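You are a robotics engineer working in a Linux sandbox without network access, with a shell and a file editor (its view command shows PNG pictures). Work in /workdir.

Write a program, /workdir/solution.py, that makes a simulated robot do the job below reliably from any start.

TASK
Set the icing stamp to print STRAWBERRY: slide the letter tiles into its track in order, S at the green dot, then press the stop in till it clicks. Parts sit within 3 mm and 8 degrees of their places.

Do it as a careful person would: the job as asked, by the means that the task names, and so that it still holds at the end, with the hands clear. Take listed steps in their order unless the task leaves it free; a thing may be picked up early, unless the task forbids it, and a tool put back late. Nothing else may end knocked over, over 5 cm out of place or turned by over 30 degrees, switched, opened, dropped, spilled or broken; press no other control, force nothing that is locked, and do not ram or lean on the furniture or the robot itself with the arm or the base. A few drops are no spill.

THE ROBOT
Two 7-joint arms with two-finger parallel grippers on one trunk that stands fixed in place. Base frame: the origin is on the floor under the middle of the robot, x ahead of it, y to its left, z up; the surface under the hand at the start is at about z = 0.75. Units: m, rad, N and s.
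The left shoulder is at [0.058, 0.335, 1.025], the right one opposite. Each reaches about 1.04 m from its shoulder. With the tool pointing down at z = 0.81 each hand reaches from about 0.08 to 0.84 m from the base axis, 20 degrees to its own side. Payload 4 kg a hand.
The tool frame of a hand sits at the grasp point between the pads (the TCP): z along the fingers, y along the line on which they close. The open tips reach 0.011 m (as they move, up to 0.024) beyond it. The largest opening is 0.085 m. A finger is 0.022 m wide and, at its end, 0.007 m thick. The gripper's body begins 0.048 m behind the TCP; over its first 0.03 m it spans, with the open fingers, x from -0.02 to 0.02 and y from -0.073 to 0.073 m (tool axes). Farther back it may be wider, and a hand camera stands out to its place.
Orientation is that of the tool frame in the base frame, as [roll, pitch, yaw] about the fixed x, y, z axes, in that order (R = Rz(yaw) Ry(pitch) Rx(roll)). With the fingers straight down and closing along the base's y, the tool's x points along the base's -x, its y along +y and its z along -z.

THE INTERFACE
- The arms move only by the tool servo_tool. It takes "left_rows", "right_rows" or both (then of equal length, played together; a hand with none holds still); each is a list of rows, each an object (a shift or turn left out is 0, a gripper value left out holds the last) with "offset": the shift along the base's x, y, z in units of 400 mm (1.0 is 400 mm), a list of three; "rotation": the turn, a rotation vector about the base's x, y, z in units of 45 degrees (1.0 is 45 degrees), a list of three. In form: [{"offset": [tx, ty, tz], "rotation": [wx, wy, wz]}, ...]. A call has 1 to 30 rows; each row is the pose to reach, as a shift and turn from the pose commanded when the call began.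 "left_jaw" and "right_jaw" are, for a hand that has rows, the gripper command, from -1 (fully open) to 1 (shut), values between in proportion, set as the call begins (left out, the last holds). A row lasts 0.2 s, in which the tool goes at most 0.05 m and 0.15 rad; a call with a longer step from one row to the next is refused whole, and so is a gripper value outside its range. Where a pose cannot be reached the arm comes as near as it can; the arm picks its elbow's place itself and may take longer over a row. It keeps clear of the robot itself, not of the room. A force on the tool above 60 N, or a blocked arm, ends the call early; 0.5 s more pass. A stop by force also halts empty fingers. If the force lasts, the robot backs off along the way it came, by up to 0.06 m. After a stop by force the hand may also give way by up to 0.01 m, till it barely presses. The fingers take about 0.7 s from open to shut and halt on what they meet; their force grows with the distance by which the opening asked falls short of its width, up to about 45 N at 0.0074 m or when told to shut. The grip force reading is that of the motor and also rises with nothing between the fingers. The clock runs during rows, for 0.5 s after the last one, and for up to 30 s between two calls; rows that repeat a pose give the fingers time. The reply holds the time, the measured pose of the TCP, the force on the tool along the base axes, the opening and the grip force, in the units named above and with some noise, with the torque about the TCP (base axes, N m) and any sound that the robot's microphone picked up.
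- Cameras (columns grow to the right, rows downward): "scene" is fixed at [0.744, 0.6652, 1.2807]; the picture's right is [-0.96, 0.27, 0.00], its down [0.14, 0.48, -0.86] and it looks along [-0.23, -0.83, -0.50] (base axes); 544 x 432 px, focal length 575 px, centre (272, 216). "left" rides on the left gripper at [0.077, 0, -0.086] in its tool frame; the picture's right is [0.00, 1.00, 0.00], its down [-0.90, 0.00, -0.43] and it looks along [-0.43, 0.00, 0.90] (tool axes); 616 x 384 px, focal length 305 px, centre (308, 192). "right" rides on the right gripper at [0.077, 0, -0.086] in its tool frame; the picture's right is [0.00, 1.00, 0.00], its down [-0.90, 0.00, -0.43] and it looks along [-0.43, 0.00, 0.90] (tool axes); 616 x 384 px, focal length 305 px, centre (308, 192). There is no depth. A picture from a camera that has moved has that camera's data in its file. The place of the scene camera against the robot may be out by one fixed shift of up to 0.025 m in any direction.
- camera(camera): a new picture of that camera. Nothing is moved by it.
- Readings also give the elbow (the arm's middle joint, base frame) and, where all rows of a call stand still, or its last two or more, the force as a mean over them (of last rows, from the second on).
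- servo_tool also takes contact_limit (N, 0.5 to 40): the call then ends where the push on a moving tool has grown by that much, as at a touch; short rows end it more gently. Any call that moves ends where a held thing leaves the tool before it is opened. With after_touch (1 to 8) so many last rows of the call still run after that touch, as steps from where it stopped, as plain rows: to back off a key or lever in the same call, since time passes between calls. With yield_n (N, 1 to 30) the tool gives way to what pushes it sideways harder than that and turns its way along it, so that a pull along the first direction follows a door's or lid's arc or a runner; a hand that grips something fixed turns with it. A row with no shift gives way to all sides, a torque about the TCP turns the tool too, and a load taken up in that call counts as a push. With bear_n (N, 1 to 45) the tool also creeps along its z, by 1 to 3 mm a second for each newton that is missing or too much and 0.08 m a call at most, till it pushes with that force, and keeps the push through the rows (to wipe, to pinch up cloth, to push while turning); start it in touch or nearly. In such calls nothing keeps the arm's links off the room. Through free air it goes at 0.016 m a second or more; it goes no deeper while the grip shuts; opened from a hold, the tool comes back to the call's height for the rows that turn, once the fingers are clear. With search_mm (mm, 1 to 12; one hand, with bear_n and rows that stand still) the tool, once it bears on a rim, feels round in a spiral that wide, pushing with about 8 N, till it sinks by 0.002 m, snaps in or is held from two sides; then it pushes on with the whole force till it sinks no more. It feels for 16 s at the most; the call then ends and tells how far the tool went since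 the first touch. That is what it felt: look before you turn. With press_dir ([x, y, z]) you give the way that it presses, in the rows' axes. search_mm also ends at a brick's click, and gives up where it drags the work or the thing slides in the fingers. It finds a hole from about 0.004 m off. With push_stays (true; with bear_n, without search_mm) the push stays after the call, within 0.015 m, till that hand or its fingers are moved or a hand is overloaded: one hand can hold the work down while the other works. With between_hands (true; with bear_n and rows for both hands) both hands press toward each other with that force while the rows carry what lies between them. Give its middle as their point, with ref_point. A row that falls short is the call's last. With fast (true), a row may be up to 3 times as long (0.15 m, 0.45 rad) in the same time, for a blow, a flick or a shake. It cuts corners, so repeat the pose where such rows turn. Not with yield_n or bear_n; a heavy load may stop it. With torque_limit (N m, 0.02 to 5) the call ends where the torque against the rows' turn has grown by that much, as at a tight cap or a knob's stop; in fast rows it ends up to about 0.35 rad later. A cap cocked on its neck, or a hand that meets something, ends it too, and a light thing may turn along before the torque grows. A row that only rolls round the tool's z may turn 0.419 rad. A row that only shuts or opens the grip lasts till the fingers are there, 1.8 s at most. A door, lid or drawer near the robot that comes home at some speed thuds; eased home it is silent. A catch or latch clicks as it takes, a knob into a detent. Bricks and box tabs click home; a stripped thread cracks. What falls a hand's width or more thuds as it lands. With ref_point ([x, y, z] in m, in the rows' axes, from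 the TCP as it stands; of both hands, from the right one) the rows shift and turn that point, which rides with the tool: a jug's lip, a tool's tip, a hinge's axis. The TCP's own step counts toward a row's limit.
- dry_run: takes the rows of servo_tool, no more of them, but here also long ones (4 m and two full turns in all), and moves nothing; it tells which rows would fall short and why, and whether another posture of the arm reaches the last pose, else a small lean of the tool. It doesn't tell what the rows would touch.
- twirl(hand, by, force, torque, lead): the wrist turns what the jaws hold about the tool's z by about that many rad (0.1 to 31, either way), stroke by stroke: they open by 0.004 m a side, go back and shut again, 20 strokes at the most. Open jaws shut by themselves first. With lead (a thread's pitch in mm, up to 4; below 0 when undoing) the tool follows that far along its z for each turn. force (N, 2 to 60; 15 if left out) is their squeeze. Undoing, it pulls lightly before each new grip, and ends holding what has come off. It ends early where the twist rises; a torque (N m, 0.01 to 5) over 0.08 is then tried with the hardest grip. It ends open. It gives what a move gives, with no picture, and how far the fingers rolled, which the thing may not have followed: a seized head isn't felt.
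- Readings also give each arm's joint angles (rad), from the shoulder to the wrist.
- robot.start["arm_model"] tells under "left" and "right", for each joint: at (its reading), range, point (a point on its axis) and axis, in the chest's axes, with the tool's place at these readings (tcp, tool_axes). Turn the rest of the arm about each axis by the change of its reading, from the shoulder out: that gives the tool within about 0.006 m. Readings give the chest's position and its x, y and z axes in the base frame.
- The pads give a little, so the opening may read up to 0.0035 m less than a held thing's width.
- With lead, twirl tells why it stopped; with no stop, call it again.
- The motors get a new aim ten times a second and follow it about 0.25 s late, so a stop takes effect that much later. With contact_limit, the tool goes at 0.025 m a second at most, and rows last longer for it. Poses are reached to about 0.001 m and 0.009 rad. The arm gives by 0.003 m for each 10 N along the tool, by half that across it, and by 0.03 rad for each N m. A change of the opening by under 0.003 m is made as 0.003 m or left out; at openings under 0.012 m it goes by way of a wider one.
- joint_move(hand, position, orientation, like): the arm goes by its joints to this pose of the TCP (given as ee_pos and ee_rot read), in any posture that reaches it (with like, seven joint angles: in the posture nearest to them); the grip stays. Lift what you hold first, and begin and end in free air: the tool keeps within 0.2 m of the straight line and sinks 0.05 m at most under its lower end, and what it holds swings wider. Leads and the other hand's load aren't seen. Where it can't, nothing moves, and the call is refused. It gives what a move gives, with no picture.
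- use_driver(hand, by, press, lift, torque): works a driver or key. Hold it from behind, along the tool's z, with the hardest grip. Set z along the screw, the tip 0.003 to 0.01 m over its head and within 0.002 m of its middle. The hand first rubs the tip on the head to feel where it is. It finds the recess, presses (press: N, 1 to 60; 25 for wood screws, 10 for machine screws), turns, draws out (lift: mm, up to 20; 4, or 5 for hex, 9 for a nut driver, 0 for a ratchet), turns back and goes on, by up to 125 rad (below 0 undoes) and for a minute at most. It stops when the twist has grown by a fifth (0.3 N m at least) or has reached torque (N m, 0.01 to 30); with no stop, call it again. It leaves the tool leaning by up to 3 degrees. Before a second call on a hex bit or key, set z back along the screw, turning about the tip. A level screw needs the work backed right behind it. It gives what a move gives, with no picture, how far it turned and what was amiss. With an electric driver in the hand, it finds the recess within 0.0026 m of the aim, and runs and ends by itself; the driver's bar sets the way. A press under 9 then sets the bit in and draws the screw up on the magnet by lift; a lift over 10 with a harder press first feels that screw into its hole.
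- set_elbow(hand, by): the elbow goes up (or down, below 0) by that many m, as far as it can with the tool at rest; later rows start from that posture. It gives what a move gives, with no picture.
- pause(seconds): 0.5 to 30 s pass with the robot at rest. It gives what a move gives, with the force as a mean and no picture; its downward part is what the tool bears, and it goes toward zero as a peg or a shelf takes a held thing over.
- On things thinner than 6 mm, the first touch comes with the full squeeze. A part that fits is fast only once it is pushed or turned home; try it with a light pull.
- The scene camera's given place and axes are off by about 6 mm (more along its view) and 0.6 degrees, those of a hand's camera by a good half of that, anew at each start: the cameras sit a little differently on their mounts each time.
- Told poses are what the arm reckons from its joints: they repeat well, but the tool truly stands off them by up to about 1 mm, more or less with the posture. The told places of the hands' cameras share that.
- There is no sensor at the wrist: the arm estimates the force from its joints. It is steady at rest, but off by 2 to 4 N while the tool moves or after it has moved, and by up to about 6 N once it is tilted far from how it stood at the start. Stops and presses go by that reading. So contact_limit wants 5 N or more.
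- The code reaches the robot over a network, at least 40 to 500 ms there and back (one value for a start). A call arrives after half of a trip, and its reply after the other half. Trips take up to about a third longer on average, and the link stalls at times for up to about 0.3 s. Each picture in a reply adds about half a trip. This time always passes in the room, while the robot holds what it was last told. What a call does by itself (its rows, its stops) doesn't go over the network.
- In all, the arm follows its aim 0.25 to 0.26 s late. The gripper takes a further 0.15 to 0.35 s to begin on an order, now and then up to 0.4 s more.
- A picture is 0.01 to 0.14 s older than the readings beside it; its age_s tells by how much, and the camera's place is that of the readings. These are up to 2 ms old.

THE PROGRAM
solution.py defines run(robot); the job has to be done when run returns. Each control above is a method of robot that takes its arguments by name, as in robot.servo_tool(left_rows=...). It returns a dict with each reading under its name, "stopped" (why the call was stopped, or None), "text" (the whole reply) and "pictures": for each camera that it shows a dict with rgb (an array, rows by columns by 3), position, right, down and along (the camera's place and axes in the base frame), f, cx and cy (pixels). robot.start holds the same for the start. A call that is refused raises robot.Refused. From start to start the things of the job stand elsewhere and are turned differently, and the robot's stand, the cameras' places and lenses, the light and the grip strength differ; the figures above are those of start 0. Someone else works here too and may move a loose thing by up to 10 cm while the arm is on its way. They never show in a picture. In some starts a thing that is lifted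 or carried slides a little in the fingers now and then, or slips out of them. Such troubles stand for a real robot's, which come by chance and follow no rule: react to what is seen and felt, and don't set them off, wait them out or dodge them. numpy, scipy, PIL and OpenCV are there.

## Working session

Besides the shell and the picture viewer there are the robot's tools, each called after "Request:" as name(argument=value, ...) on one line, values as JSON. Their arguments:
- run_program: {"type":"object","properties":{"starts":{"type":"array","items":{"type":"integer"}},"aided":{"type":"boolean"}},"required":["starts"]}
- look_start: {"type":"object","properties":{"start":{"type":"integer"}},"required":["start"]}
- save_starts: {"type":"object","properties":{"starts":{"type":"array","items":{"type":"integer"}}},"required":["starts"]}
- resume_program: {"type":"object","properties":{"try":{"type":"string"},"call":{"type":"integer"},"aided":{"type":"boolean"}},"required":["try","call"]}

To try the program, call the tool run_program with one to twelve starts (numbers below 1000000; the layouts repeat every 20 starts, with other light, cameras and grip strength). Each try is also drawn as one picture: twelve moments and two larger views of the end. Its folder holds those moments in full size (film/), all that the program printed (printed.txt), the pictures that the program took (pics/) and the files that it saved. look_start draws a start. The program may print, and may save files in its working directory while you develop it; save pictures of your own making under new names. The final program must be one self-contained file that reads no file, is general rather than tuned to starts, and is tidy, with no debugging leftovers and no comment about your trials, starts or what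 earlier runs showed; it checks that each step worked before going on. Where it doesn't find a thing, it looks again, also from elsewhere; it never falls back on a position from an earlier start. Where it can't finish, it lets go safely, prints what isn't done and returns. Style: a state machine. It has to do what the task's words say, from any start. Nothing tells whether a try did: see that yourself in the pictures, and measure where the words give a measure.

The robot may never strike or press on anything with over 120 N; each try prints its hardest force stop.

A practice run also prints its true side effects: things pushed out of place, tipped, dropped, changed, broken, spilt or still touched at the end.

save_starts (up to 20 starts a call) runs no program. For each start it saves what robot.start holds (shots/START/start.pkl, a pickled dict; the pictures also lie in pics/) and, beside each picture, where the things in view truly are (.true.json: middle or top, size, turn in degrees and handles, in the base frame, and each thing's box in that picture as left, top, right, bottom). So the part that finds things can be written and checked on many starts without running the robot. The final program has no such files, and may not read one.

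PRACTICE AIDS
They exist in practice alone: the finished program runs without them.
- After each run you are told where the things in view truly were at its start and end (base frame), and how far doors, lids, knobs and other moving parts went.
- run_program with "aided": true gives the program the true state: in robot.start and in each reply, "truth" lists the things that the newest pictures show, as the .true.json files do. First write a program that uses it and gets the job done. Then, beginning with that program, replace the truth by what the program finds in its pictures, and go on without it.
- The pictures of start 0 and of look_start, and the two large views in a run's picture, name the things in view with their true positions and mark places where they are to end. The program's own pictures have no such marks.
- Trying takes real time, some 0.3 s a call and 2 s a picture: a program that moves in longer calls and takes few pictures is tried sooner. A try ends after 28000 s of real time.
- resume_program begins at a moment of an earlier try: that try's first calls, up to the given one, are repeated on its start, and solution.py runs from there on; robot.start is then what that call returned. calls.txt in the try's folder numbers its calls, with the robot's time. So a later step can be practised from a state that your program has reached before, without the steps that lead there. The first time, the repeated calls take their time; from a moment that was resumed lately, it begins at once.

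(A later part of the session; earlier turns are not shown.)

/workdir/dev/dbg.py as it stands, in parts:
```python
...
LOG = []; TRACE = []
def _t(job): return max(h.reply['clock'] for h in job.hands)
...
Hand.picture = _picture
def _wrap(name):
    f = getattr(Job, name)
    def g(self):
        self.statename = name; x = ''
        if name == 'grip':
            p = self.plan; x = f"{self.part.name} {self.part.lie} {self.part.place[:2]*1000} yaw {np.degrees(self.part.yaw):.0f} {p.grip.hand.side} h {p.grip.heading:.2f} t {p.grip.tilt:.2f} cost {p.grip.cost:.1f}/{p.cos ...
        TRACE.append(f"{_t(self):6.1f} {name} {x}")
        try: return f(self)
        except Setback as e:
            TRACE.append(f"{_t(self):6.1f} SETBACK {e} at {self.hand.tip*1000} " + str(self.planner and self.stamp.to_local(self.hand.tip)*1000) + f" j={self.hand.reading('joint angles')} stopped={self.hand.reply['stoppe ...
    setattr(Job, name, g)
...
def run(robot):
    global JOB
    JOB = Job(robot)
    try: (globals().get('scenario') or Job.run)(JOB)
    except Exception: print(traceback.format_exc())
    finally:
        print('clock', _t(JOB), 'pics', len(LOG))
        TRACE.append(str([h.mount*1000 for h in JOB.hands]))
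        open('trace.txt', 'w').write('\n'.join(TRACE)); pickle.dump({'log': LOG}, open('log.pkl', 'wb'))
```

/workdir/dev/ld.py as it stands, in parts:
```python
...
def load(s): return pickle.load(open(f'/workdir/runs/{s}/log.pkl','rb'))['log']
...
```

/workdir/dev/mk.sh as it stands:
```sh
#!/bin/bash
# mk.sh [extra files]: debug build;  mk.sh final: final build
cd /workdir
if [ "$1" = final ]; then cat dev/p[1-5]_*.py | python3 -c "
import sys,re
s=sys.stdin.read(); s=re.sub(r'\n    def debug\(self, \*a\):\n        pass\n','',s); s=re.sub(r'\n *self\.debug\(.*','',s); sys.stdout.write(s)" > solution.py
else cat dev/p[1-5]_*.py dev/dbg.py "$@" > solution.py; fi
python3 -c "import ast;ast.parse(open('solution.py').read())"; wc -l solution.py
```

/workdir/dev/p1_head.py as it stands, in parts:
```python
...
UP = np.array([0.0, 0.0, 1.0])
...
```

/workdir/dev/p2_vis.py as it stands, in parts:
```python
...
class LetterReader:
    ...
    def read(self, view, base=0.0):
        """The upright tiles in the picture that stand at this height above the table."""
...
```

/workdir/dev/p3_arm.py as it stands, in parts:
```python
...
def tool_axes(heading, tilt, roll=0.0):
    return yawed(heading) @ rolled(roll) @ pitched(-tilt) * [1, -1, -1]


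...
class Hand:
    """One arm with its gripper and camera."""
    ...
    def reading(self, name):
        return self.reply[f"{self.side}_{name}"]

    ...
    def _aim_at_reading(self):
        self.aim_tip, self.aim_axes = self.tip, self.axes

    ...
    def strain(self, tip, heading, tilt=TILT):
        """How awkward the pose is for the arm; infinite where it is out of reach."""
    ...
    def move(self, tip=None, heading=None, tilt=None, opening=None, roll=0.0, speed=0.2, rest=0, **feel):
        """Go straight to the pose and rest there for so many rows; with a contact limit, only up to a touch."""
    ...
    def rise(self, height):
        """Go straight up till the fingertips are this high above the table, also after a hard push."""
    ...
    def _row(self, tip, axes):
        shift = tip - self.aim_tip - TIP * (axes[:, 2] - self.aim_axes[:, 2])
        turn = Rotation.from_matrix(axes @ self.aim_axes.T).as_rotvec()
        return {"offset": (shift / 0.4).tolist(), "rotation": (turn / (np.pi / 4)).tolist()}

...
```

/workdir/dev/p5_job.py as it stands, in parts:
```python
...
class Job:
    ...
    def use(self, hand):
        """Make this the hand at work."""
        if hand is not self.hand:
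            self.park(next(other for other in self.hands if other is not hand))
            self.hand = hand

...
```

```bash
cd /workdir; cat dev/p5_job.py
```

```text
# ---------------------------------------------------------------- the job

CLOSE, HIGH = 0.19, 0.28  # camera heights for a close look and for an overview
OVERVIEW = [(0.59, 0.18), (0.74, 0.2), (0.74, -0.1), (0.59, -0.14), (0.44, -0.14), (0.44, 0.16)]
FARTHER = [(x, y) for y in (0.4, 0.03, -0.33) for x in (0.3, 0.45, 0.6, 0.75)]
SETBACKS_ALLOWED = 12     # for each part


class Job:
    """The state machine. Each state is a method that returns the next one, or None at the end."""

    def __init__(self, robot):
        self.refused = robot.Refused
        self.hands = [Hand(robot, "left"), Hand(robot, "right")]
        self.hand = None       # the hand at work; the other one is parked
        self.reader, self.table = LetterReader(), TableMap()
        self.planner = None
        self.parts = []        # the loose parts that are known
        self.part = None       # the part in work
        self.plan = None
        self.looked_with = set()
        self.oriented = None   # the S, where it was last known which way round it stands
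        self.last_seen = None  # where to begin a search
        self.count = 0         # tiles in the track
        self.setbacks = 0
        self.clicked = False

    def run(self):
        state = self.survey
        while state:
            try:
                state = state()
            except (Setback, self.refused) as setback:
                print(f"Setback with {self.wanted}: {setback}")
                self.setbacks += 1
                state = self.recover if self.setbacks <= SETBACKS_ALLOWED else self.give_up

    @property
    def stamp(self):
        return self.planner.stamp

    @property
    def wanted(self):
        return WORD[self.count] if self.count < len(WORD) else "stop"

    # ---- moving and looking

    def use(self, hand):
        """Make this the hand at work."""
        if hand is not self.hand:
            self.park(next(other for other in self.hands if other is not hand))
            self.hand = hand

    @staticmethod
    def park(hand):
        hand.rise(0.12)
        hand.move([0.43, 0.57 * hand.outward, TABLE + 0.22], 0, 0)

    def travel(self, tip, heading, tilt=TILT, opening=None):
        """Take the hand at work to the pose, on a way that clears the parts and the stamp."""
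        hand, speed = self.hand, 0.2 if self.hand.load is None else 0.12
        over_stamp = hand.load is None or self.planner.crosses_stamp(hand.aim_tip, tip)
        level = FULL_STAMP + 6 * MM if over_stamp else LOW_THINGS + 10 * MM
        level += max(hand.hang(t) for t in np.linspace(hand.angles()[1], tilt, 5))
        hand.rise(level)
        hand.move(over(tip, max(tip[2] - TABLE, level)), heading, tilt, opening, speed=speed)
        if tip[2] - TABLE < level - MM:
            hand.move(tip, speed=speed / 2)

    def look(self, place, height, heading=0.0, opening=None):
        """A picture from over the place, at about this heading, or None if the hand can't get there."""
        headings = heading + np.radians([0] + [side * turn for turn in range(15, 150, 15) for side in (1, -1)])
        for heading in headings:
            tip = tip_under_camera(place, height, heading)
            if self.hand.strain(tip, heading) < math.inf:
                self.travel(tip, heading, opening=opening)
                return self.hand.picture()
        return None

    def look_aslant(self, place, bearing):
        """A picture of the place from that side of it, or None if the hand can't get there."""
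        camera = place + 0.1 * direction(bearing)
        headings = [wrap(bearing + np.radians(turn)) for turn in (105, 130, -105, -130)]
        heading = min(headings, key=lambda h: self.hand.strain(tip_under_camera(camera, CLOSE, h), h))
        view = self.look(camera, CLOSE, heading)
        return view if view and view.shows(place + box((-14, 14), (-14, 14), (0, 25))).all() else None

    def look_from_any_hand(self, place, height):
        for hand in sorted(self.hands, key=lambda hand: hand is not self.hand):
            if any(hand.strain(tip_under_camera(place, height, h), h) < math.inf for h in (0, -0.52, 0.52, -1.05, 1.05)):
                self.use(hand)
                return self.look(place, height, opening=0.02 if hand.load is None else None)
        return None

    def loose_tiles(self, view):
        """The upright tiles in the picture, but for those in the track."""
        tiles = self.reader.read(view)
        at_track_level = [view.on_level(view.project(over(tile.place, LETTER_HEIGHT)), FLOOR + LETTER_HEIGHT)
                          for tile in tiles]
        return [tile for tile, point in zip(tiles, at_track_level)
                if (abs(self.stamp.to_local(point)[:2]) > (0.127, 0.018)).any()]

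    def observe(self, view):
        """Bring the map and the list of parts up to date with a picture; gives the parts in it."""
        self.table.update(view)
        seen = self.loose_tiles(view) + find_stops(view)
        for part in list(self.parts):
            middle = over(part.place, 12 * MM)
            gone = view.shows(middle) and sample(view.solid, view.project(middle)) < 0.5
            if gone or any(distance(part.place, other.place) < 15 * MM for other in seen):
                self.parts.remove(part)
        self.parts += seen
        return seen

    def locate_stamp(self, places):
        """Look from these places till the stamp is found; gives the pictures taken."""
        views = []
        for place in places:
            if view := self.look_from_any_hand(place, HIGH):
                views.append(view)
                if stamp := find_stamp(views):
                    self.planner = Planner(self.table, stamp, self.hands)
                    return views
        raise Setback("the stamp is not to be seen")

    def look_at_pocket(self):
        """A picture of the track's open end, from which the stamp's place is taken anew."""
        self.use(self.planner.hand)
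        for _ in range(3):
            heading = self.planner.heading
            self.travel(self.stamp.to_base([POCKET, 0, 63 * MM]) - 45 * MM * direction(heading), heading)
            view = self.hand.picture()
            stamp = fit_stamp([view], self.stamp)
            inner, outer = (sample(view.solid, view.project(stamp.to_base(box((x,), range(-15, 16, 3), (16,))))).mean()
                            for x in (-124, -130))
            if stamp.score < 0.6 or inner < 0.8 or outer > 0.7:
                middle = self.stamp.place[:2]
                self.locate_stamp([middle - (0.06, 0), middle - (0.15, 0), middle + (0.02, 0), *OVERVIEW])
                raise Setback("the stamp was not where it had been")
            settled = distance(stamp.to_base([POCKET, 0, 0]), self.stamp.to_base([POCKET, 0, 0])) < 8 * MM
            self.planner.stamp = stamp
            if settled:
                self.observe(view)
                return view
        raise Setback("the stamp's place is not clear")

    def row(self, view):
        """The tiles in the track, from the dot's end on, with their places and turns in the stamp's frame."""
        tiles = [Thing(tile.name, self.stamp.to_local(tile.place),
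                       wrap(tile.yaw - self.stamp.yaw, np.pi if tile.name == "S" else 2 * np.pi))
                 for tile in self.reader.read(view, FLOOR)]
        return sorted((tile for tile in tiles if abs(tile.place[1]) < 8 * MM and abs(tile.place[0]) < 0.12),
                      key=lambda tile: -tile.place[0])

    def at_stamp(self, x, height, ahead):
        """The point over the track's middle line at this x and height, shifted along the hand's heading."""
        return self.stamp.to_base([x, 0, height]) + ahead * direction(self.planner.heading)

    # ---- states: finding things

    def survey(self):
        """Look over the table, find the stamp and set both cameras right on their mounts."""
        self.use(self.hands[0])
        views = [view for place in OVERVIEW if (view := self.look(place, HIGH, opening=0.02))]
        if stamp := find_stamp(views):
            self.planner = Planner(self.table, stamp, self.hands)
        else:
            self.locate_stamp(FARTHER + OVERVIEW)
        sightings = [(view, tile) for view in views for tile in self.loose_tiles(view)]
        tiles = [tile for _, tile in sightings]
        self.calibrate(self.hands[0], tiles, sightings)
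        self.calibrate(self.hands[1], tiles, [])
        for view in views:
            view.set_mount(self.hands[0].mount)
            self.observe(view)
        return self.read_track

    def calibrate(self, hand, tiles, sightings):
        """Find how the camera sits on the hand, from the same letters seen at several headings."""
        stands = [(-1.1, 0.21), (-0.3, HIGH), (0.3, CLOSE), (1.1, 0.21)]

        def drawback(tile):
            strains = [hand.strain(tip_under_camera(tile.place - 0.05 * direction(h), z, h), h) for h, z in stands]
            return np.minimum(strains, 3).sum() - 0.2 * sum(distance(tile.place, t.place) < 0.07 for t in tiles)

        self.use(hand)
        for tile in sorted(tiles, key=drawback)[:12:3]:
            for heading, height in stands:
                if view := self.look(tile.place - 0.05 * direction(heading), height, heading, opening=0.02):
                    sightings += [(view, seen) for seen in self.loose_tiles(view)]
            if (mount := fit_mount(sightings)) is not None:
                hand.mount = mount
                return
        print(f"Too few letters were seen to set the {hand.side} camera right; its told pose is used.")

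    def read_track(self):
        """See how much of the word is in the track already."""
        letters = "".join(tile.name for tile in self.row(self.look_at_stamp()))
        if not WORD.startswith(letters):
            raise Setback(f"the track reads {letters}")
        self.count = len(letters)
        return self.choose

    def look_at_stamp(self):
        """A picture of the whole stamp."""
        self.look_at_pocket()
        heading = self.planner.heading
        view = self.look(self.at_stamp(-10 * MM, 0, -30 * MM), 0.22, heading) or self.hand.picture()
        stamp = fit_stamp([view], self.stamp)
        if stamp.score > 0.6:
            self.planner.stamp = stamp
        return view

    def choose(self):
        """Settle on the part to take next, or search if one is missing."""
        name = self.wanted
        parts = [part for part in self.parts if part.name == name]
        if len(parts) < max(WORD[self.count:].count(name), 1):
            parts = [part for part in self.parts if part.name == "tile" and name != "stop"]
        if not parts:
            return self.search
        plans = [(plan, part) for part in parts if (plan := self.planner.plan(part, self.hands, self.hands))]
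        if not plans:
            self.parts = [part for part in self.parts if part not in parts]
            raise Setback("it is out of reach")
        self.plan, self.part = min(plans, key=lambda pair: pair[0].cost)
        self.last_seen, self.looked_with = self.part.place, set()
        return self.inspect

    def search(self):
        """Look for the wanted part round where it was last, then all over the table."""
        near = [] if self.last_seen is None else [self.last_seen[:2] + shift for shift in (
            (-0.07, 0), (-0.2, 0), (0.04, 0.1), (0.04, -0.1))]
        needed, examined = max(WORD[self.count:].count(self.wanted), 1), []
        for place in near + OVERVIEW + FARTHER:
            view = self.look_from_any_hand(place, HIGH)
            if view is None:
                continue
            self.observe(view)
            for stray in find_strays(view, self.parts + [self.stamp]):
                if sum(part.name == self.wanted for part in self.parts) >= needed:
                    break
                whole = view.shows(stray + box((-25, 25), (-25, 25), (0,))).all()
                if whole and all(distance(stray, other) > 15 * MM for other in examined):
                    examined.append(stray)
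                    if (part := self.examine(stray)) and (part.name == "stop") == (self.wanted == "stop"):
                        return self.choose
            if sum(part.name == self.wanted for part in self.parts) >= needed:
                return self.choose
        self.setbacks += SETBACKS_ALLOWED // 2
        raise Setback("it is not to be seen")

    def examine(self, place):
        """Find out from several sides what lies at the place; gives it if it is a fallen part."""
        top = self.look_from_any_hand(place - (0.025, 0, 0), CLOSE)
        if top is None:
            return None
        self.observe(top)
        place = min(find_strays(top, self.parts + [self.stamp]), key=lambda p: distance(p, place), default=None)
        if place is None or distance(place, top.place) > 0.06:
            return None
        views = [top] + [view for bearing in (-90, 180, 90) if (view := self.look_aslant(place, np.radians(bearing)))]
        part = fit_fallen(views, place)
        if part.score < 0.5 or part.name == "tile" and part.lie == "upright":
            return None
        self.parts.append(part)
        return part

    # ---- states: taking a part

    def inspect(self):
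        """Look at the part from close above, and plan the grip from that."""
        grip, old = self.plan.grip, self.part
        self.use(grip.hand)
        self.looked_with.add(grip.hand)
        view = self.look(old.place - 25 * MM * direction(grip.heading), CLOSE, grip.heading, grip.opening)
        seen = self.observe(view) if view else []
        if old in self.parts:
            self.parts.remove(old)
            if view and old.lie != "upright" and (part := fit_outline([view], old)).score > 0.5:
                seen.append(part)
                self.parts.append(part)
        self.part = next((p for p in seen if p.name == old.name and distance(p.place, old.place) < 15 * MM), None)
        if self.part is None:
            raise Setback("it is no longer where it was")
        self.table.update(view, without=[self.part])
        looked_aside = self.part.name == "S" and self.orient(self.part)
        self.plan = self.planner.plan(self.part, self.hands, self.hands)
        if self.plan and self.plan.grip.hand is not self.hand and self.plan.grip.hand in self.looked_with:
            self.plan = self.planner.plan(self.part, [self.hand], self.hands)
        if self.plan is None:
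            raise Setback("it is out of reach")
        return self.grip if self.plan.grip.hand is self.hand and not looked_aside else self.inspect

    def orient(self, tile):
        """Tell which way round the S stands by the small letter on its front. Tells whether that took looks."""
        known = self.oriented
        if known and distance(known.place, tile.place) < 6 * MM and abs(wrap(tile.yaw - known.yaw, np.pi)) < 0.3:
            tile.yaw = known.yaw + wrap(tile.yaw - known.yaw, np.pi)
            return False
        marks = {-1: 0.0, 1: 0.0}
        for aside, side in ((a, s) for a in (0, 0.5, -0.5) for s in (-1, 1)):
            if view := self.look_aslant(tile.place, tile.yaw + side * QUARTER + aside):
                seen = self.reader.refine(view, tile)
                if seen.score < 0.6:
                    self.observe(view)
                    raise Setback("it is no longer where it was")
                marks[side] = max(marks[side], side_mark(view, seen, side))
            if side == 1 and abs(marks[1] - marks[-1]) > 0.01:
                break
        tile.yaw += np.pi * (marks[1] > marks[-1])
        self.oriented = tile
        return True

    def grip(self):
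        """Take the part, and check by the opening that it is held."""
        grip, hand, part = self.plan.grip, self.hand, self.part
        self.travel(over(grip.tip, LOW_THINGS + 15 * MM if not self.planner.crosses_stamp(grip.tip, grip.tip)
                         else FULL_STAMP + 10 * MM), grip.heading, grip.tilt, grip.opening)
        hand.move(grip.tip, speed=0.025, contact_limit=8)
        if hand.tip[2] > grip.tip[2] + 4 * MM:
            raise Setback("the fingers met something on the way down")
        hand.move(opening=0, rest=3, contact_limit=30)
        if not 14 * MM < hand.reading("width") < 38 * MM:
            hand.release(grip.opening + 5 * MM)
            raise Setback("the fingers did not close on it")
        self.parts.remove(part)
        hand.load = (part.to_base(np.vstack(part.solids)) - hand.tip) @ hand.axes
        self.ahead = (hand.tip - part.place) @ direction(grip.heading)
        self.above = hand.tip[2] - part.place[2]
        if self.plan.release:
            return self.put_down
        return self.insert_stop if part.name == "stop" else self.insert_tile

    def put_down(self):
        """Set the held part on a free spot of the table."""
        hand, release, grip, part = self.hand, self.plan.release, self.plan.grip, self.part
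        for _ in range(4):
            if release is None:
                break
            view = self.look(release.tip - 30 * MM * direction(release.heading), CLOSE, release.heading)
            if view:
                self.observe(view)
            if not self.table.taken(release.tip + box(*[range(-24, 25, 6)] * 2, (0,))).any():
                break
            release = self.planner.any_release(hand, release.tip, release.tilt)
        if release is None:
            raise Setback("there is no free spot to put it down")
        tip = over(release.tip, max(hand.hang(release.tilt), FINGER_HALF_WIDTH + 2 * MM))
        self.travel(tip + 12 * MM * UP, release.heading, release.tilt)
        hand.move(tip + 0.3 * MM * UP, speed=0.02, contact_limit=6)
        self.last_seen = hand.tip
        hand.release(hand.reading("width") + 14 * MM)
        hand.rise(FULL_STAMP + 10 * MM)
        if release.tilt == grip.tilt:
            turn = release.heading - grip.heading
            place = over(tip + yawed(turn) @ (part.place - grip.tip), 0)
            self.parts.append(Thing(part.name, place, part.yaw + turn, lie=part.lie))
            self.oriented = self.parts[-1] if part.name == "S" else self.oriented
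        return self.choose

    # ---- states: at the stamp

    def insert_tile(self):
        """Lower the held tile into the open end of the track and slide it under the rails."""
        hand = self.hand
        view = self.look_at_pocket()
        heading = self.planner.heading
        expected = Thing(self.part.name, hand.tip - self.ahead * direction(heading) - self.above * UP, self.stamp.yaw)
        held = self.reader.refine(view, expected)
        shift = (held.place - expected.place) @ direction(heading)
        at_foot = front_edge_shift(view, expected.place, heading)
        self.debug('held', held.score, expected.to_local(held.place)[0] / MM, shift / MM, at_foot / MM, np.degrees(held.yaw - expected.yaw))
        if held.score < 0.55 or abs(shift) > 4 * MM or abs(held.yaw - expected.yaw) > 0.12:
            raise Setback("it does not sit right in the fingers")
        ahead = self.ahead - (at_foot if abs(at_foot - shift) < 1.5 * MM else shift)
        start, height = POCKET - MM, FLOOR + self.above + MM
        hand.move(self.at_stamp(start, height + 18 * MM, ahead), heading, speed=0.08)
        for ahead in ahead + np.array([0, 1.2, -1.2]) * MM:
            hand.move(self.at_stamp(start, height, ahead), speed=0.02, contact_limit=8)
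            self.debug('lowered', self.stamp.to_local(hand.tip) / MM, hand.reading('wrist_force'))
            if hand.tip[2] - TABLE < height + 5 * MM:
                break
            hand.rise(height + 14 * MM)
        else:
            raise Setback("it does not go into the track")
        hand.release(23.5 * MM)
        end = min(-68 * MM, FIRST_PLACE - self.count * PITCH - 15 * MM)
        hand.move(self.at_stamp(start, height, ahead + 2 * MM), speed=0.02, contact_limit=12)
        hand.move(self.at_stamp(end, height, ahead + 2 * MM), speed=0.025, contact_limit=12)
        self.debug('slid', self.stamp.to_local(hand.tip) / MM, hand.reading('wrist_force'))
        hand.move(hand.aim_tip - 1.5 * MM * direction(self.stamp.yaw), contact_limit=12)
        self.last_seen = hand.tip
        return self.check_row

    def check_row(self):
        """See that the newest tile stands right and far enough along the track; push it on if it doesn't."""
        home = FIRST_PLACE - self.count * PITCH
        goal, slack = (home, 1.2 * MM) if self.count >= len(WORD) - 2 else (-70 * MM, 4 * MM)
        for _ in range(5):
            row = self.row(self.look_at_pocket())[-3:]
            self.debug('row', [(t.name, (t.place[:2] / MM).round(1), round(np.degrees(t.yaw))) for t in row])
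            if "".join(tile.name for tile in row) != WORD[:self.count + 1][-3:]:
                raise Setback("it is not in the track")
            if abs(row[-1].yaw) > np.radians(7):
                raise Setback("it stands askew in the track")
            if row[-1].place[0] > goal - slack:
                self.count += 1
                self.setbacks = 0
                return self.choose
            self.push(row[-1].place[0], goal)
        raise Setback("it does not slide along the track")

    def push(self, start, end):
        """Push the tile at this x of the track on to that one, low down, with the shut fingers' corner."""
        hand, behind, height, ahead = self.hand, 18 * MM, 39 * MM, 9 * MM
        roll = -self.planner.side * np.radians(18)
        self.travel(self.at_stamp(start - behind - 4 * MM, 60 * MM, ahead), self.planner.heading, opening=0)
        hand.move(roll=roll, rest=1)
        hand.move(self.at_stamp(start - behind - 4 * MM, height, ahead), roll=roll, speed=0.025, contact_limit=8)
        hand.move(self.at_stamp(end - behind + 0.5 * MM, height, ahead), roll=roll, speed=0.015, contact_limit=10)
        self.debug('pushed', self.stamp.to_local(hand.tip) / MM, hand.reading('wrist_force'))
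        hand.move(hand.aim_tip - 4 * MM * direction(self.stamp.yaw), roll=roll, contact_limit=12)

    def insert_stop(self):
        """Hold the stop just over the open end of the track and let it sink in."""
        hand = self.hand
        view = self.look_at_pocket()
        heading = self.planner.heading
        shift = front_edge_shift(view, hand.tip - self.ahead * direction(heading) - self.above * UP, heading)
        self.debug('held', shift / MM)
        ahead, height = self.ahead - shift * (abs(shift) < 3 * MM), 31 * MM + self.above
        hand.move(self.at_stamp(POCKET, height + 10 * MM, ahead), heading, speed=0.06)
        hand.move(self.at_stamp(POCKET, height, ahead), speed=0.015, contact_limit=8)
        self.debug('lowered', self.stamp.to_local(hand.tip) / MM, hand.reading('wrist_force'))
        hand.release(31 * MM)
        self.last_seen = hand.tip
        return self.press

    def press(self):
        """Press the stop in, harder and harder, till it clicks."""
        hand = self.hand
        view = self.look_at_pocket()
        stop = fit_outline([view], Thing("stop", self.stamp.to_base([POCKET, 0, FLOOR]), self.stamp.yaw), "red")
        self.debug('stop', stop.score, self.stamp.to_local(stop.place) / MM, np.degrees(stop.yaw - self.stamp.yaw))
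        top = self.stamp.to_base(box(range(-114, -98, 3), range(-8, 9, 4), (42,)))
        if np.mean(sample(view.redness, view.project(top)) > 0.04) < 0.8:
            raise Setback("it is not in the track")
        spot = POCKET - 1.5 * MM
        self.travel(self.at_stamp(spot, 62 * MM, 9 * MM), self.planner.heading, opening=0)
        hand.move(rest=2)
        hand.move(self.at_stamp(spot, 46 * MM, 9 * MM), speed=0.015, contact_limit=6)
        self.debug('touch', self.stamp.to_local(hand.tip) / MM, hand.reading('wrist_force'))
        if hand.tip[2] > TABLE + 51 * MM:
            raise Setback("it has not sunk into the track")
        for force in (20, 30, 38, 45):
            hand.move(rest=12, bear_n=force, press_dir=[0, 0, -1])
            self.debug('press', force, self.stamp.to_local(hand.tip) / MM, hand.reading('wrist_force'), hand.heard_click())
            if hand.heard_click():
                self.clicked = True
                break
        hand.rise(70 * MM)
        if not self.clicked:
            raise Setback("it has not clicked")
        return self.finish

    # ---- states: ending and going on after a setback

    def finish(self):
        """Read the whole row once more and take the hands away."""
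        row = self.row(self.look_at_stamp())
        self.debug('row', [(t.name, (t.place[:2] / MM).round(1), round(np.degrees(t.yaw))) for t in row])
        self.park(self.hand)
        print(f"The track reads {''.join(tile.name for tile in row)} from the green dot, and the stop has clicked.")

    def recover(self):
        """Get the hand free, and go on from what is seen."""
        hand = self.hand
        if self.planner is None:
            return self.survey
        if self.clicked:
            return self.finish
        if hand.load is not None:
            self.plan.release = self.planner.any_release(hand, hand.tip, TILT)
            return self.put_down
        self.last_seen = hand.tip
        if hand.unreached:
            self.park(hand)
            hand.reset_posture()
        return self.choose

    def give_up(self):
        print(f"Not done: the track holds {WORD[:self.count] or 'nothing'}; the rest and the stop are missing.")

    def debug(self, *a):
        pass


def run(robot):
    Job(robot).run()
```

```bash
cd /workdir; grep -n "" runs/010_start12/trace.txt | grep -v "pic " | tail -90 | cut -c1-260; cat dev/ld.py
```

```text
93: 289.9   lowered [-107.74    1.04   39.95] [2.0, -0.1, 2.3]
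94: 295.1   slid [-67.69   2.63  38.78] [1.8, 1.3, 0.1]
95: 296.2 check_row 
97: 299.2   row [('R', ([-13.6,   0.4]), 4), ('A', ([-33.5,   0.5]), 3), ('W', ([-69.5,   0.7]), 0)]
98: 299.2 choose 
99: 299.2 inspect 
101: 302.7 grip B upright [541.93  51.48] yaw 26 left h 0.45 t 0.45 cost 0.3/3.4 -> [0.55 0.05] h -1.29 c 0.4
102: 312.3 put_down 
104: 326.7 choose 
105: 326.7 inspect 
107: 330.1 grip B upright [550.96  51.44] yaw 285 left h 0.27 t 0.45 cost 0.2/0.2
108: 336.9 insert_tile 
110: 341.0   held 0.94 -0.11 0.01 0.06 2.31
111: 345.6   lowered [-107.48    1.87   38.98] [2.6, 2.0, 0.9]
112: 351.1   slid [-67.71   3.77  39.41] [1.2, 0.8, 0.3]
113: 352.1 check_row 
115: 355.1   row [('A', ([-14.2,   0.7]), 3), ('W', ([-34. ,   0.7]), 4), ('B', ([-69.7,   0.4]), 0)]
116: 355.1 choose 
117: 355.1 inspect 
119: 359.5 grip E upright [616.69 -83.98] yaw 294 left h 0.42 t 0.45 cost 0.4/0.4
120: 370.1 insert_tile 
122: 374.2   held 0.93 -0.48 -0.08 -0.42 -0.07
123: 378.1   lowered [-107.18    1.52   38.31] [2.4, 0.8, -0.4]
124: 383.6   slid [-67.51   3.81  38.71] [1.8, 2.1, -0.4]
125: 384.6 check_row 
127: 387.6   row [('W', ([-13.2,   0.6]), 3), ('B', ([-33.2,   0.5]), 2), ('E', ([-68.9,   0.6]), 0)]
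128: 387.6 choose 
129: 387.6 inspect 
131: 390.4 grip R upright [535.94 -29.83] yaw 95 left h -1.49 t 0.45 cost 0.4/3.7 -> [ 0.55 -0.02] h 0.25 c 0.2
132: 398.9 put_down 
133: 404.0 SETBACK it has slipped out of the fingers at [512.28 -35.87 806.36] [  19.44 -174.03   56.36] j=[1.121, 0.702, 0.476, 1.833, -0.283, 0.274, -0.276] stopped=stopped in row 13 (left hand): the held thing left the tool; the commanded pose is now the me
134: 404.0 recover 
135: 404.0 choose 
136: 404.0 search 
143: 423.4 choose 
144: 423.4 inspect 
146: 427.4 grip tile upside down [444.72  -5.53] yaw 82 left h -1.71 t -0.44 cost 0.4/0.8 -> [ 0.47 -0.02] h 0.00 c 1.3
147: 436.6 put_down 
148: 442.0 SETBACK it has slipped out of the fingers at [439.99 -12.63 802.51] [  -5.62 -245.71   52.51] j=[1.389, 1.429, 1.714, 1.328, 1.918, -1.803, -1.785] stopped=stopped in row 5 (left hand): the held thing left the tool; the commanded pose is now the mea
149: 442.0 recover 
150: 442.0 choose 
151: 442.0 search 
152: 447.0 SETBACK the left arm has not reached its pose at [356.12 -12.53 891.02] [  -7.84 -329.55  141.02] j=[1.728, 1.646, 2.372, 2.016, 1.709, -1.957, -2.751] stopped=None
153: 447.0 recover 
154: 451.7 choose 
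155: 451.7 search 
156: 455.4 SETBACK the left arm has not reached its pose at [308.48 111.67 914.52] [-133.2  -374.04  164.52] j=[1.642, 1.621, 2.545, 2.11, 2.121, -2.049, -3.061] stopped=None
157: 455.4 recover 
158: 458.7 choose 
159: 458.7 search 
166: 482.3 choose 
167: 482.3 inspect 
169: 494.9 grip tile on its back [403.39 -74.76] yaw 333 left h -0.47 t -0.44 cost 0.2/0.7 -> [ 0.47 -0.1 ] h -0.35 c 1.6
170: 503.4 put_down 
171: 507.7 SETBACK the left arm has not reached its pose at [425.61 -81.73 808.07] [  63.09 -261.82   58.07] j=[1.672, 0.944, 1.187, 1.862, 1.972, -0.737, -2.758] stopped=None
172: 507.7 recover 
173: 507.7 put_down 
175: 517.2 choose 
176: 517.2 search 
177: 522.7 SETBACK the left arm has not reached its pose at [353.24 -74.75 878.61] [  54.29 -334.    128.61] j=[1.721, 1.789, 2.48, 1.916, 1.522, -2.051, -2.95] stopped=None
178: 522.7 recover 
179: 527.0 choose 
180: 527.0 search 
181: 531.2 SETBACK the left arm has not reached its pose at [314.61 100.37 918.02] [-121.75 -368.19  168.02] j=[1.639, 1.592, 2.51, 2.073, 2.093, -2.049, -3.06] stopped=None
182: 531.2 recover 
183: 535.4 choose 
184: 535.4 search 
185: 539.4 SETBACK the left arm has not reached its pose at [270.3  172.59 911.47] [-195.06 -410.67  161.47] j=[1.595, 1.646, 2.658, 2.225, 2.332, -2.047, -3.058] stopped=None
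186: 539.4 recover 
187: 542.7 choose 
188: 542.7 search 
190: 553.9 SETBACK the right arm has not reached its pose at [288.78 291.04 878.96] [-313.01 -389.21  128.96] j=[1.101, 0.794, -0.506, 1.36, 0.906, 0.93, -1.361] stopped=None
191: 553.9 recover 
192: 560.6 choose 
193: 560.6 search 
197: 582.4 SETBACK the left arm has not reached its pose at [718.34  -0.37 897.05] [-10.86  32.86 147.05] j=[1.061, 1.363, 1.822, 1.101, 1.614, -1.436, -3.068] stopped=None
198: 582.4 recover 
199: 587.3 choose 
200: 587.3 search 
202: 594.2 SETBACK the left arm has not reached its pose at [660.88 -93.14 855.51] [ 80.44 -26.92 105.51] j=[1.239, 1.396, 1.74, 1.164, 1.63, -1.337, -3.065] stopped=None
203: 594.2 recover 
204: 601.1 choose 
205: 601.1 search 
206: 606.2 SETBACK the left arm has not reached its pose at [561.76 -56.12 901.17] [  40.93 -125.08  151.17] j=[1.414, 1.457, 2.033, 1.464, 1.599, -1.609, -3.054] stopped=None
207: 606.2 recover 
208: 610.5 choose 
209: 610.5 search 
211: 616.4 SETBACK the left arm has not reached its pose at [465.92 -56.55 897.44] [  38.94 -220.9   147.44] j=[1.6, 1.569, 2.196, 1.691, 1.618, -1.742, -3.06] stopped=None
212: 616.4 give_up 
213:[array([-2.27, -0.82, -6.91,  0.52,  1.85, -1.74]), array([-2.11,  0.21, -1.87, -3.47,  0.59, -0.46])]
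import pickle,sys,time,glob
exec(open('/workdir/dev/p1_head.py').read()); exec(open('/workdir/dev/p2_vis.py').read())
np.set_printoptions(precision=4,suppress=True,linewidth=170)
RUNS=['007_start0','008_start1','008_start4','008_start5','008_start6','008_start12','008_start19']
def load(s): return pickle.load(open(f'/workdir/runs/{s}/log.pkl','rb'))['log']
def mk(r,mount=np.zeros(6)): return View(r['pictures'][r['side']],r['state'][r['side']+'_width'],mount)
def grid(ims,cols,f='/workdir/pics/z.png'):
    ims=list(ims)
    while len(ims)%cols: ims.append(ims[0]*0)
    cv2.imwrite(f,np.vstack([np.hstack(ims[i:i+cols]) for i in range(0,len(ims),cols)])[...,::-1])
def overlay(v):
    im=v.rgb.astype(np.uint8).copy(); e=v.solid&~ndimage.binary_erosion(v.solid); im[e]=(255,255,0); im[~v.past_fingers]//=2; return im
```

```bash
cd /workdir; cat > dev/t8.py <<'E'
exec(open('/workdir/dev/ld.py').read())
np.set_printoptions(precision=2,suppress=True,linewidth=170)
st=pickle.load(open('/workdir/shots/0/start.pkl','rb')) if glob.glob('/workdir/shots/0/start.pkl') else None
print(st['arm_model']['left'])
log=load(sys.argv[1])
for i,r in enumerate(log):
    s=r['side']; S=r['state']; R=Rotation.from_euler('xyz',S[s+'_ee_rot']).as_matrix()
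    tip=np.array(S[s+'_ee_pos'])+0.0235*R[:,2]; w=tip-0.333*R[:,2]; sh=np.array([0.058,0.335*(1 if s=='left' else -1),1.025]); e=np.array(S[s+'_elbow'])-sh
    u=(w-sh)/np.linalg.norm(w-sh); up=np.array([0,0,1.])-u*u[2]; up/=np.linalg.norm(up); lf=np.cross(up,u)
    print(i,r['tag'][:8],s[0],tip,'h %.2f'%math.atan2(R[0,1],-R[1,1]),'rad %.2f'%math.atan2(u[1],u[0]),'reach %.2f'%np.linalg.norm(w-sh),'sw %.2f'%math.atan2(e@lf,e@up),np.array(S[s+'_joint angles']))
E
python3 dev/t8.py 010_start12 | cut -c1-200
```

```text
{'at': [-0.41818, 0.4667, -0.74805, 1.5516, 0.32777, 1.25262, 2.76216], 'range': [[-3.05433, 3.05433], [-2.19911, 2.19911], [-3.05433, 3.05433], [0.03491, 2.53073], [-3.05433, 3.05433], [-2.04204, 2.0
0 survey l [0.57 0.18 0.9 ] h -0.00 rad -0.40 reach 0.43 sw -0.13 [ 0.63  0.41  0.33  1.93  0.07  0.4  -0.41]
1 survey l [0.72 0.2  0.9 ] h -0.00 rad -0.25 reach 0.56 sw -0.10 [ 0.35  0.67  0.19  1.44 -0.03  0.61 -0.21]
2 survey l [ 0.72 -0.1   0.9 ] h -0.00 rad -0.70 reach 0.70 sw -0.24 [ 0.79  1.03  0.32  0.71  0.01  1.07 -0.68]
3 survey l [ 0.57 -0.14  0.9 ] h -0.00 rad -0.92 reach 0.62 sw -0.27 [ 1.1   0.82  0.38  1.17  0.08  0.89 -0.91]
4 survey l [ 0.42 -0.14  0.9 ] h -0.00 rad -1.15 reach 0.55 sw -0.30 [ 1.44  0.66  0.5   1.51  0.13  0.81 -1.15]
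5 survey l [0.42 0.15 0.9 ] h 0.53 rad -0.83 reach 0.39 sw -0.30 [ 1.44  0.38  0.81  2.09  0.26  0.63 -1.41]
6 survey r [0.28 0.39 0.9 ] h 0.79 rad 1.37 reach 0.65 sw -0.60 [ 1.11  0.98 -0.68  0.98  0.96  1.09 -1.02]
7 survey r [0.44 0.39 0.9 ] h 0.79 rad 1.15 reach 0.70 sw -0.72 [ 0.95  1.11 -0.74  0.68  0.93  1.13 -0.67]
8 survey l [0.58 0.4  0.9 ] h 0.00 rad 0.17 reach 0.42 sw -0.04 [-0.1   0.37  0.11  1.97 -0.34  0.38  0.48]
9 survey l [0.73 0.4  0.9 ] h 0.00 rad 0.12 reach 0.56 sw -0.10 [-0.03  0.66  0.17  1.45 -0.3   0.61  0.35]
10 survey l [0.29 0.01 0.9 ] h 0.79 rad -1.29 reach 0.48 sw -0.41 [ 1.81  0.57  0.78  1.8   0.05  1.06 -1.9 ]
11 survey l [0.43 0.03 0.9 ] h 0.00 rad -0.93 reach 0.42 sw -0.22 [ 1.36  0.39  0.57  2.    0.26  0.52 -1.06]
12 survey l [0.58 0.03 0.9 ] h 0.00 rad -0.68 reach 0.51 sw -0.20 [ 0.92  0.58  0.38  1.64  0.1   0.59 -0.71]
13 survey l [0.55 0.08 0.83] h -1.10 rad -0.28 reach 0.46 sw 0.42 [-0.14  0.72 -0.63  1.81  0.19  0.39  0.64]
14 survey l [0.52 0.04 0.9 ] h -0.30 rad -0.67 reach 0.44 sw -0.09 [ 0.83  0.42  0.23  1.89  0.14  0.41 -0.46]
15 survey l [ 0.52 -0.    0.81] h 0.30 rad -0.87 reach 0.51 sw -0.39 [ 1.23  0.79  0.58  1.68  0.02  0.56 -1.15]
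16 survey l [ 0.55 -0.05  0.83] h 1.11 rad -0.87 reach 0.68 sw -0.63 [ 1.12  1.12  0.73  0.87 -0.21  1.4  -1.76]
17 survey r [0.55 0.08 0.83] h -1.10 rad 0.90 reach 0.70 sw -0.34 [ 0.82  1.17 -0.31  0.63  0.68  1.61 -2.14]
18 survey r [0.52 0.04 0.9 ] h -0.30 rad 0.91 reach 0.55 sw -0.35 [ 0.62  0.7  -0.49  1.46  0.88  1.09 -1.75]
19 survey r [ 0.52 -0.    0.81] h 0.30 rad 0.73 reach 0.44 sw -0.33 [ 0.39  0.69 -0.49  1.89  1.27  0.51 -1.53]
20 survey r [ 0.55 -0.05  0.83] h 1.10 rad 0.35 reach 0.47 sw -1.03 [-0.34  1.07 -1.26  1.76  1.2   0.76 -0.21]
21 read_tra l [0.64 0.1  0.81] h 0.01 rad -0.50 reach 0.50 sw -0.35 [ 0.83  0.76  0.53  1.68 -0.39  0.38 -0.18]
22 read_tra l [ 0.64 -0.    0.84] h 0.01 rad -0.67 reach 0.56 sw -0.48 [ 1.03  0.85  0.67  1.46 -0.39  0.6  -0.37]
23 inspect l [0.64 0.02 0.81] h -1.58 rad -0.28 reach 0.61 sw 0.34 [ 0.09  0.96 -0.38  1.21 -0.16  0.87  1.38]
24 inspect l [ 0.72 -0.04  0.81] h 0.50 rad -0.69 reach 0.70 sw -0.75 [ 0.92  1.22  0.83  0.72 -0.4   1.15 -1.02]
25 inspect l [ 0.52 -0.01  0.81] h -0.89 rad -0.55 reach 0.44 sw 0.13 [ 0.41  0.65 -0.19  1.89 -0.2   0.19  0.54]
26 inspect l [ 0.59 -0.02  0.81] h -0.02 rad -0.75 reach 0.53 sw -0.49 [ 1.14  0.86  0.69  1.59 -0.44  0.49 -0.37]
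27 insert_t l [0.64 0.09 0.81] h 0.01 rad -0.51 reach 0.51 sw -0.37 [ 0.84  0.78  0.56  1.67 -0.45  0.39 -0.13]
28 check_ro l [0.64 0.09 0.81] h 0.01 rad -0.51 reach 0.51 sw -0.38 [ 0.85  0.78  0.57  1.68 -0.46  0.39 -0.12]
29 inspect l [ 0.56 -0.01  0.81] h 0.89 rad -0.84 reach 0.63 sw -0.93 [ 1.27  1.16  1.07  1.17 -0.52  1.18 -1.33]
30 insert_t l [0.64 0.09 0.81] h 0.01 rad -0.51 reach 0.51 sw -0.39 [ 0.86  0.78  0.59  1.67 -0.48  0.4  -0.11]
31 check_ro l [0.64 0.09 0.81] h 0.01 rad -0.51 reach 0.51 sw -0.38 [ 0.86  0.78  0.58  1.67 -0.46  0.4  -0.13]
32 inspect l [ 0.62 -0.13  0.81] h -1.76 rad -0.50 reach 0.67 sw 0.35 [ 0.37  1.12 -0.36  0.84 -0.12  1.06  1.3 ]
33 put_down l [ 0.58 -0.16  0.81] h 0.19 rad -0.95 reach 0.65 sw -0.65 [ 1.25  1.1   0.77  1.05 -0.32  0.93 -0.94]
34 inspect l [ 0.62 -0.1   0.81] h -1.38 rad -0.51 reach 0.61 sw 0.27 [ 0.36  0.96 -0.3   1.2  -0.17  0.72  1.  ]
35 insert_t l [0.64 0.09 0.81] h 0.02 rad -0.51 reach 0.51 sw -0.37 [ 0.85  0.78  0.56  1.67 -0.41  0.4  -0.18]
36 check_ro l [0.64 0.09 0.81] h 0.01 rad -0.51 reach 0.51 sw -0.35 [ 0.83  0.77  0.53  1.67 -0.39  0.39 -0.18]
37 inspect l [ 0.72 -0.02  0.81] h -0.91 rad -0.40 reach 0.63 sw 0.08 [ 0.36  0.97 -0.06  1.12 -0.27  0.67  0.69]
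38 insert_t l [0.64 0.09 0.81] h 0.03 rad -0.51 reach 0.51 sw -0.32 [ 0.81  0.76  0.49  1.67 -0.31  0.38 -0.26]
39 check_ro l [0.64 0.09 0.81] h 0.02 rad -0.51 reach 0.51 sw -0.32 [ 0.8   0.76  0.48  1.67 -0.29  0.38 -0.28]
40 inspect l [ 0.57 -0.04  0.81] h -1.87 rad -0.40 reach 0.61 sw 0.58 [ 0.09  1.02 -0.67  1.22  0.14  0.94  1.34]
41 insert_t l [0.64 0.09 0.81] h 0.02 rad -0.51 reach 0.51 sw -0.31 [ 0.8   0.76  0.48  1.68 -0.27  0.37 -0.29]
42 check_ro l [0.64 0.09 0.81] h 0.02 rad -0.52 reach 0.51 sw -0.31 [ 0.8   0.76  0.48  1.67 -0.26  0.38 -0.31]
43 inspect l [0.52 0.09 0.81] h -1.12 rad -0.27 reach 0.42 sw 0.39 [-0.15  0.7  -0.59  1.95  0.12  0.27  0.75]
44 put_down l [0.54 0.1  0.81] h -1.30 rad -0.22 reach 0.46 sw 0.46 [-0.21  0.77 -0.65  1.82  0.09  0.43  0.99]
45 inspect l [0.51 0.04 0.81] h 0.28 rad -0.83 reach 0.46 sw -0.59 [ 1.38  0.81  0.88  1.84 -0.46  0.49 -0.66]
46 insert_t l [0.64 0.09 0.81] h 0.03 rad -0.52 reach 0.51 sw -0.38 [ 0.87  0.78  0.58  1.68 -0.43  0.39 -0.17]
47 check_ro l [0.64 0.09 0.81] h 0.02 rad -0.52 reach 0.51 sw -0.38 [ 0.85  0.78  0.56  1.68 -0.41  0.39 -0.18]
48 inspect l [ 0.62 -0.04  0.81] h -1.68 rad -0.37 reach 0.63 sw 0.40 [ 0.17  1.02 -0.45  1.1  -0.07  0.94  1.33]
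49 insert_t l [0.64 0.09 0.81] h 0.02 rad -0.52 reach 0.51 sw -0.35 [ 0.84  0.77  0.53  1.68 -0.36  0.38 -0.23]
50 check_ro l [0.64 0.09 0.81] h 0.03 rad -0.52 reach 0.51 sw -0.34 [ 0.83  0.77  0.52  1.68 -0.34  0.38 -0.24]
51 inspect l [ 0.5  -0.    0.81] h -0.62 rad -0.67 reach 0.42 sw -0.03 [ 0.72  0.59  0.08  1.98 -0.19  0.11  0.14]
52 search l [ 0.42 -0.04  0.9 ] h -0.00 rad -1.04 reach 0.46 sw -0.49 [ 1.66  0.59  0.93  1.85 -0.2   0.62 -0.74]
53 search l [ 0.29 -0.05  0.9 ] h 0.52 rad -1.34 reach 0.50 sw -0.40 [ 1.81  0.61  0.73  1.72  0.07  1.   -1.72]
54 search l [ 0.4  -0.    0.81] h 0.00 rad -1.04 reach 0.40 sw -0.30 [ 1.42  0.62  0.55  2.05  0.23  0.3  -1.21]
55 search l [ 0.43 -0.11  0.81] h 0.26 rad -1.13 reach 0.54 sw -0.38 [ 1.45  0.84  0.55  1.54  0.07  0.74 -1.39]
56 search l [ 0.33 -0.02  0.81] h 0.87 rad -1.20 reach 0.51 sw -0.48 [ 1.63  0.82  0.7   1.68 -0.09  0.95 -1.87]
57 search l [0.46 0.11 0.81] h -2.09 rad -0.20 reach 0.49 sw -0.04 [ 0.24  0.7   0.09  1.73  2.54 -0.97 -0.81]
58 inspect l [0.43 0.04 0.81] h -1.19 rad -0.48 reach 0.36 sw 0.01 [ 0.46  0.53  0.    2.16  1.91 -0.32 -1.25]
59 search r [0.33 0.21 0.9 ] h -0.00 rad 1.35 reach 0.59 sw -0.22 [ 1.21  0.74 -0.27  1.31  0.71  1.14 -1.72]
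60 search r [0.33 0.01 0.9 ] h -0.00 rad 1.23 reach 0.41 sw -0.11 [ 1.05  0.36 -0.23  2.01  0.76  0.79 -1.81]
61 search r [ 0.35 -0.07  0.81] h -0.26 rad 1.10 reach 0.35 sw -0.04 [ 1.06  0.51 -0.04  2.2   0.99  0.56 -2.25]
62 search r [ 0.39 -0.16  0.81] h -0.78 rad 0.89 reach 0.37 sw -0.00 [ 0.91  0.52  0.04  2.15  0.76  0.65 -2.32]
63 search r [ 0.29 -0.06  0.81] h -0.88 rad 1.23 reach 0.42 sw -0.07 [ 1.17  0.6  -0.09  1.98  0.56  0.9  -2.55]
64 search r [0.38 0.03 0.81] h -0.26 rad 1.15 reach 0.45 sw -0.10 [ 1.06  0.65 -0.13  1.87  0.83  0.75 -2.08]
65 inspect l [ 0.36 -0.05  0.81] h -0.48 rad -1.08 reach 0.38 sw -0.54 [ 1.71  0.7   0.91  2.15  1.9  -0.31 -2.54]
66 put_down l [ 0.39 -0.04  0.81] h -0.69 rad -0.92 reach 0.36 sw -0.53 [ 1.55  0.68  0.92  2.18  1.58 -0.44 -1.88]
67 search r [0.29 0.26 0.9 ] h 0.53 rad 1.37 reach 0.56 sw -0.37 [ 1.08  0.72 -0.51  1.43  0.89  0.95 -1.41]
68 search r [0.31 0.19 0.9 ] h -0.00 rad 1.37 reach 0.56 sw -0.28 [ 1.16  0.7  -0.38  1.42  0.78  1.13 -1.82]
69 search r [0.57 0.18 0.9 ] h -0.00 rad 0.96 reach 0.66 sw -0.34 [ 0.8   0.93 -0.38  0.97  0.76  1.13 -1.29]
70 search l [0.72 0.2  0.9 ] h 0.00 rad -0.26 reach 0.56 sw -1.30 [ 0.91  1.15  1.56  1.46  1.75 -1.23 -2.54]
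71 search l [ 0.63 -0.    0.9 ] h -0.00 rad -0.67 reach 0.57 sw -1.76 [ 1.28  1.4   1.92  1.45  1.61 -1.49 -2.93]
72 search l [ 0.47 -0.06  0.9 ] h 0.01 rad -0.97 reach 0.51 sw -1.97 [ 1.62  1.52  2.12  1.68  1.66 -1.66 -3.05]
```

```bash
cd /workdir; ls runs/010_start12 runs/010_start12/film | head -40; sed -n 1,12p runs/010_start12/calls.txt | cut -c1-300; wc -l runs/010_start12/calls.txt; python3 - <<'E'
import pickle,numpy as np
st=pickle.load(open('/workdir/shots/0/start.pkl','rb'))
for s in ('left','right'):
  for k,v in st['arm_model'][s].items(): print(s,k,np.round(v,4).tolist() if not isinstance(v,str) else v)
E
```

```text
runs/010_start12:
calls.txt
film
film.png
log.pkl
pics
printed.txt
solution.py
trace.txt

runs/010_start12/film:
00_0s.png
01_26s.png
02_56s.png
03_90s.png
04_119s.png
05_152s.png
06_190s.png
07_236s.png
08_295s.png
09_406s.png
10_503s.png
11_617s.png
1 4.7 s servo_tool
2 6.5 s servo_tool
3 11.3 s servo_tool
4 13.2 s servo_tool
5 13.5 s camera
6 15.3 s servo_tool
7 15.6 s camera
8 18.2 s servo_tool
9 18.5 s camera
10 20.5 s servo_tool
11 20.8 s camera
12 22.7 s servo_tool
318 runs/010_start12/calls.txt
left at [-0.4182, 0.4667, -0.748, 1.5516, 0.3278, 1.2526, 2.7622]
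left range [[-3.0543, 3.0543], [-2.1991, 2.1991], [-3.0543, 3.0543], [0.0349, 2.5307], [-3.0543, 3.0543], [-2.042, 2.042], [-3.0543, 3.0543]]
left point [[0.06, 0.33, -0.1284], [0.0578, 0.3349, 0.0], [0.1417, 0.3792, 0.1879], [0.2266, 0.4118, 0.3777], [0.4088, 0.3326, 0.3145], [0.5022, 0.2951, 0.2814], [0.5022, 0.2949, 0.1139]]
left axis [[0.0, 0.0, -1.0], [-0.4061, 0.9138, 0.0], [0.4112, 0.1828, 0.893], [0.2574, 0.9166, -0.3061], [0.8822, -0.3521, -0.3126], [0.3706, 0.9288, -0.0002], [0.0001, -0.0003, -1.0]]Traceback (most recent call last):
  File "<stdin>", line 4, in <module>
    return _wrapfunc(a, 'round', decimals=decimals, out=out)
    return _wrapit(obj, method, *args, **kwds)
    result = getattr(arr, method)(*args, **kwds)
numpy._core._exceptions._UFuncOutputCastingError: Cannot cast ufunc 'multiply' output from dtype('float64') to dtype('bool') with casting rule 'same_kind'
```

```bash
cd /workdir; python3 - <<'E'
s=open('dev/dbg.py').read()
s=s.replace("def _wrap(name):","""MOVES = []
_sv = Hand._servo
def _servo(self, poses, **o):
    j0 = self.reading('joint angles'); a = (self.aim_tip, self.aim_axes)
    try: return _sv(self, poses, **o)
    finally: MOVES.append(dict(side=self.side, start=a, poses=poses, j0=j0, j1=self.reading('joint angles'), tip=self.tip, stopped=self.reply['stopped'], opt=o, t=_t(JOB)))
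Hand._servo = _servo
def _wrap(name):""").replace("{'log': LOG}","{'log': LOG, 'moves': MOVES, 'model': robot.start['arm_model']}")
open('dev/dbg.py','w').write(s)
E
cat > dev/s1.py <<'E'

def scenario(job):
    job.statename = 's'
    rng = np.random.default_rng(0)
    robot = job.hands[0].robot
    for hand in job.hands:
        job.use(hand)
        if hand.side == 'left':
            rows = [hand._row(np.array([0.6, 0.1, 0.9]), tool_axes(0, 0.4)), hand._row(np.array([1.3, 0.1, 0.9]), tool_axes(0, 0.4))]
            r = robot.dry_run(left_rows=rows); print({k: v for k, v in r.items() if k not in ('pictures', 'truth')})
            r = robot.dry_run(left_rows=rows[:1]); print(r['text'])
        for k in range(22):
            while True:
                tip = np.array([rng.uniform(0.4, 0.72), hand.outward * rng.uniform(-0.15, 0.25), 0.87]); h = rng.uniform(-2, 2); t = rng.choice([-0.43, 0.45, 0.45, 0.8])
                if hand.strain(tip, h, t) < 5: break
            try: hand.move(tip, h, t)
            except Setback as e: print(k, e, hand.reply['text'][:300] if k < 10 else '')
            j = np.array(hand.reading('joint angles'))
            if j[5] < 0 and abs(j[4]) > 1.3:
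                hand.move(tip + UP * 0.1, contact_limit=30) if False else hand.rise(0.22)
                t0 = hand.reply['clock']
                try:
                    hand.reply = robot.joint_move(hand=hand.side, position=hand.reading("ee_pos"), orientation=hand.reading("ee_rot"), like=[j[0], 0.7, 0, 1.6, 0, 0.7, 0])
                    hand._aim_at_reading(); print(k, 'flip', j, '->', np.array(hand.reading('joint angles')), round(hand.reply['clock'] - t0, 1))
                except robot.Refused as e: print('refused', e)
E
dev/mk.sh dev/s1.py
```

```text
1345 solution.py
```

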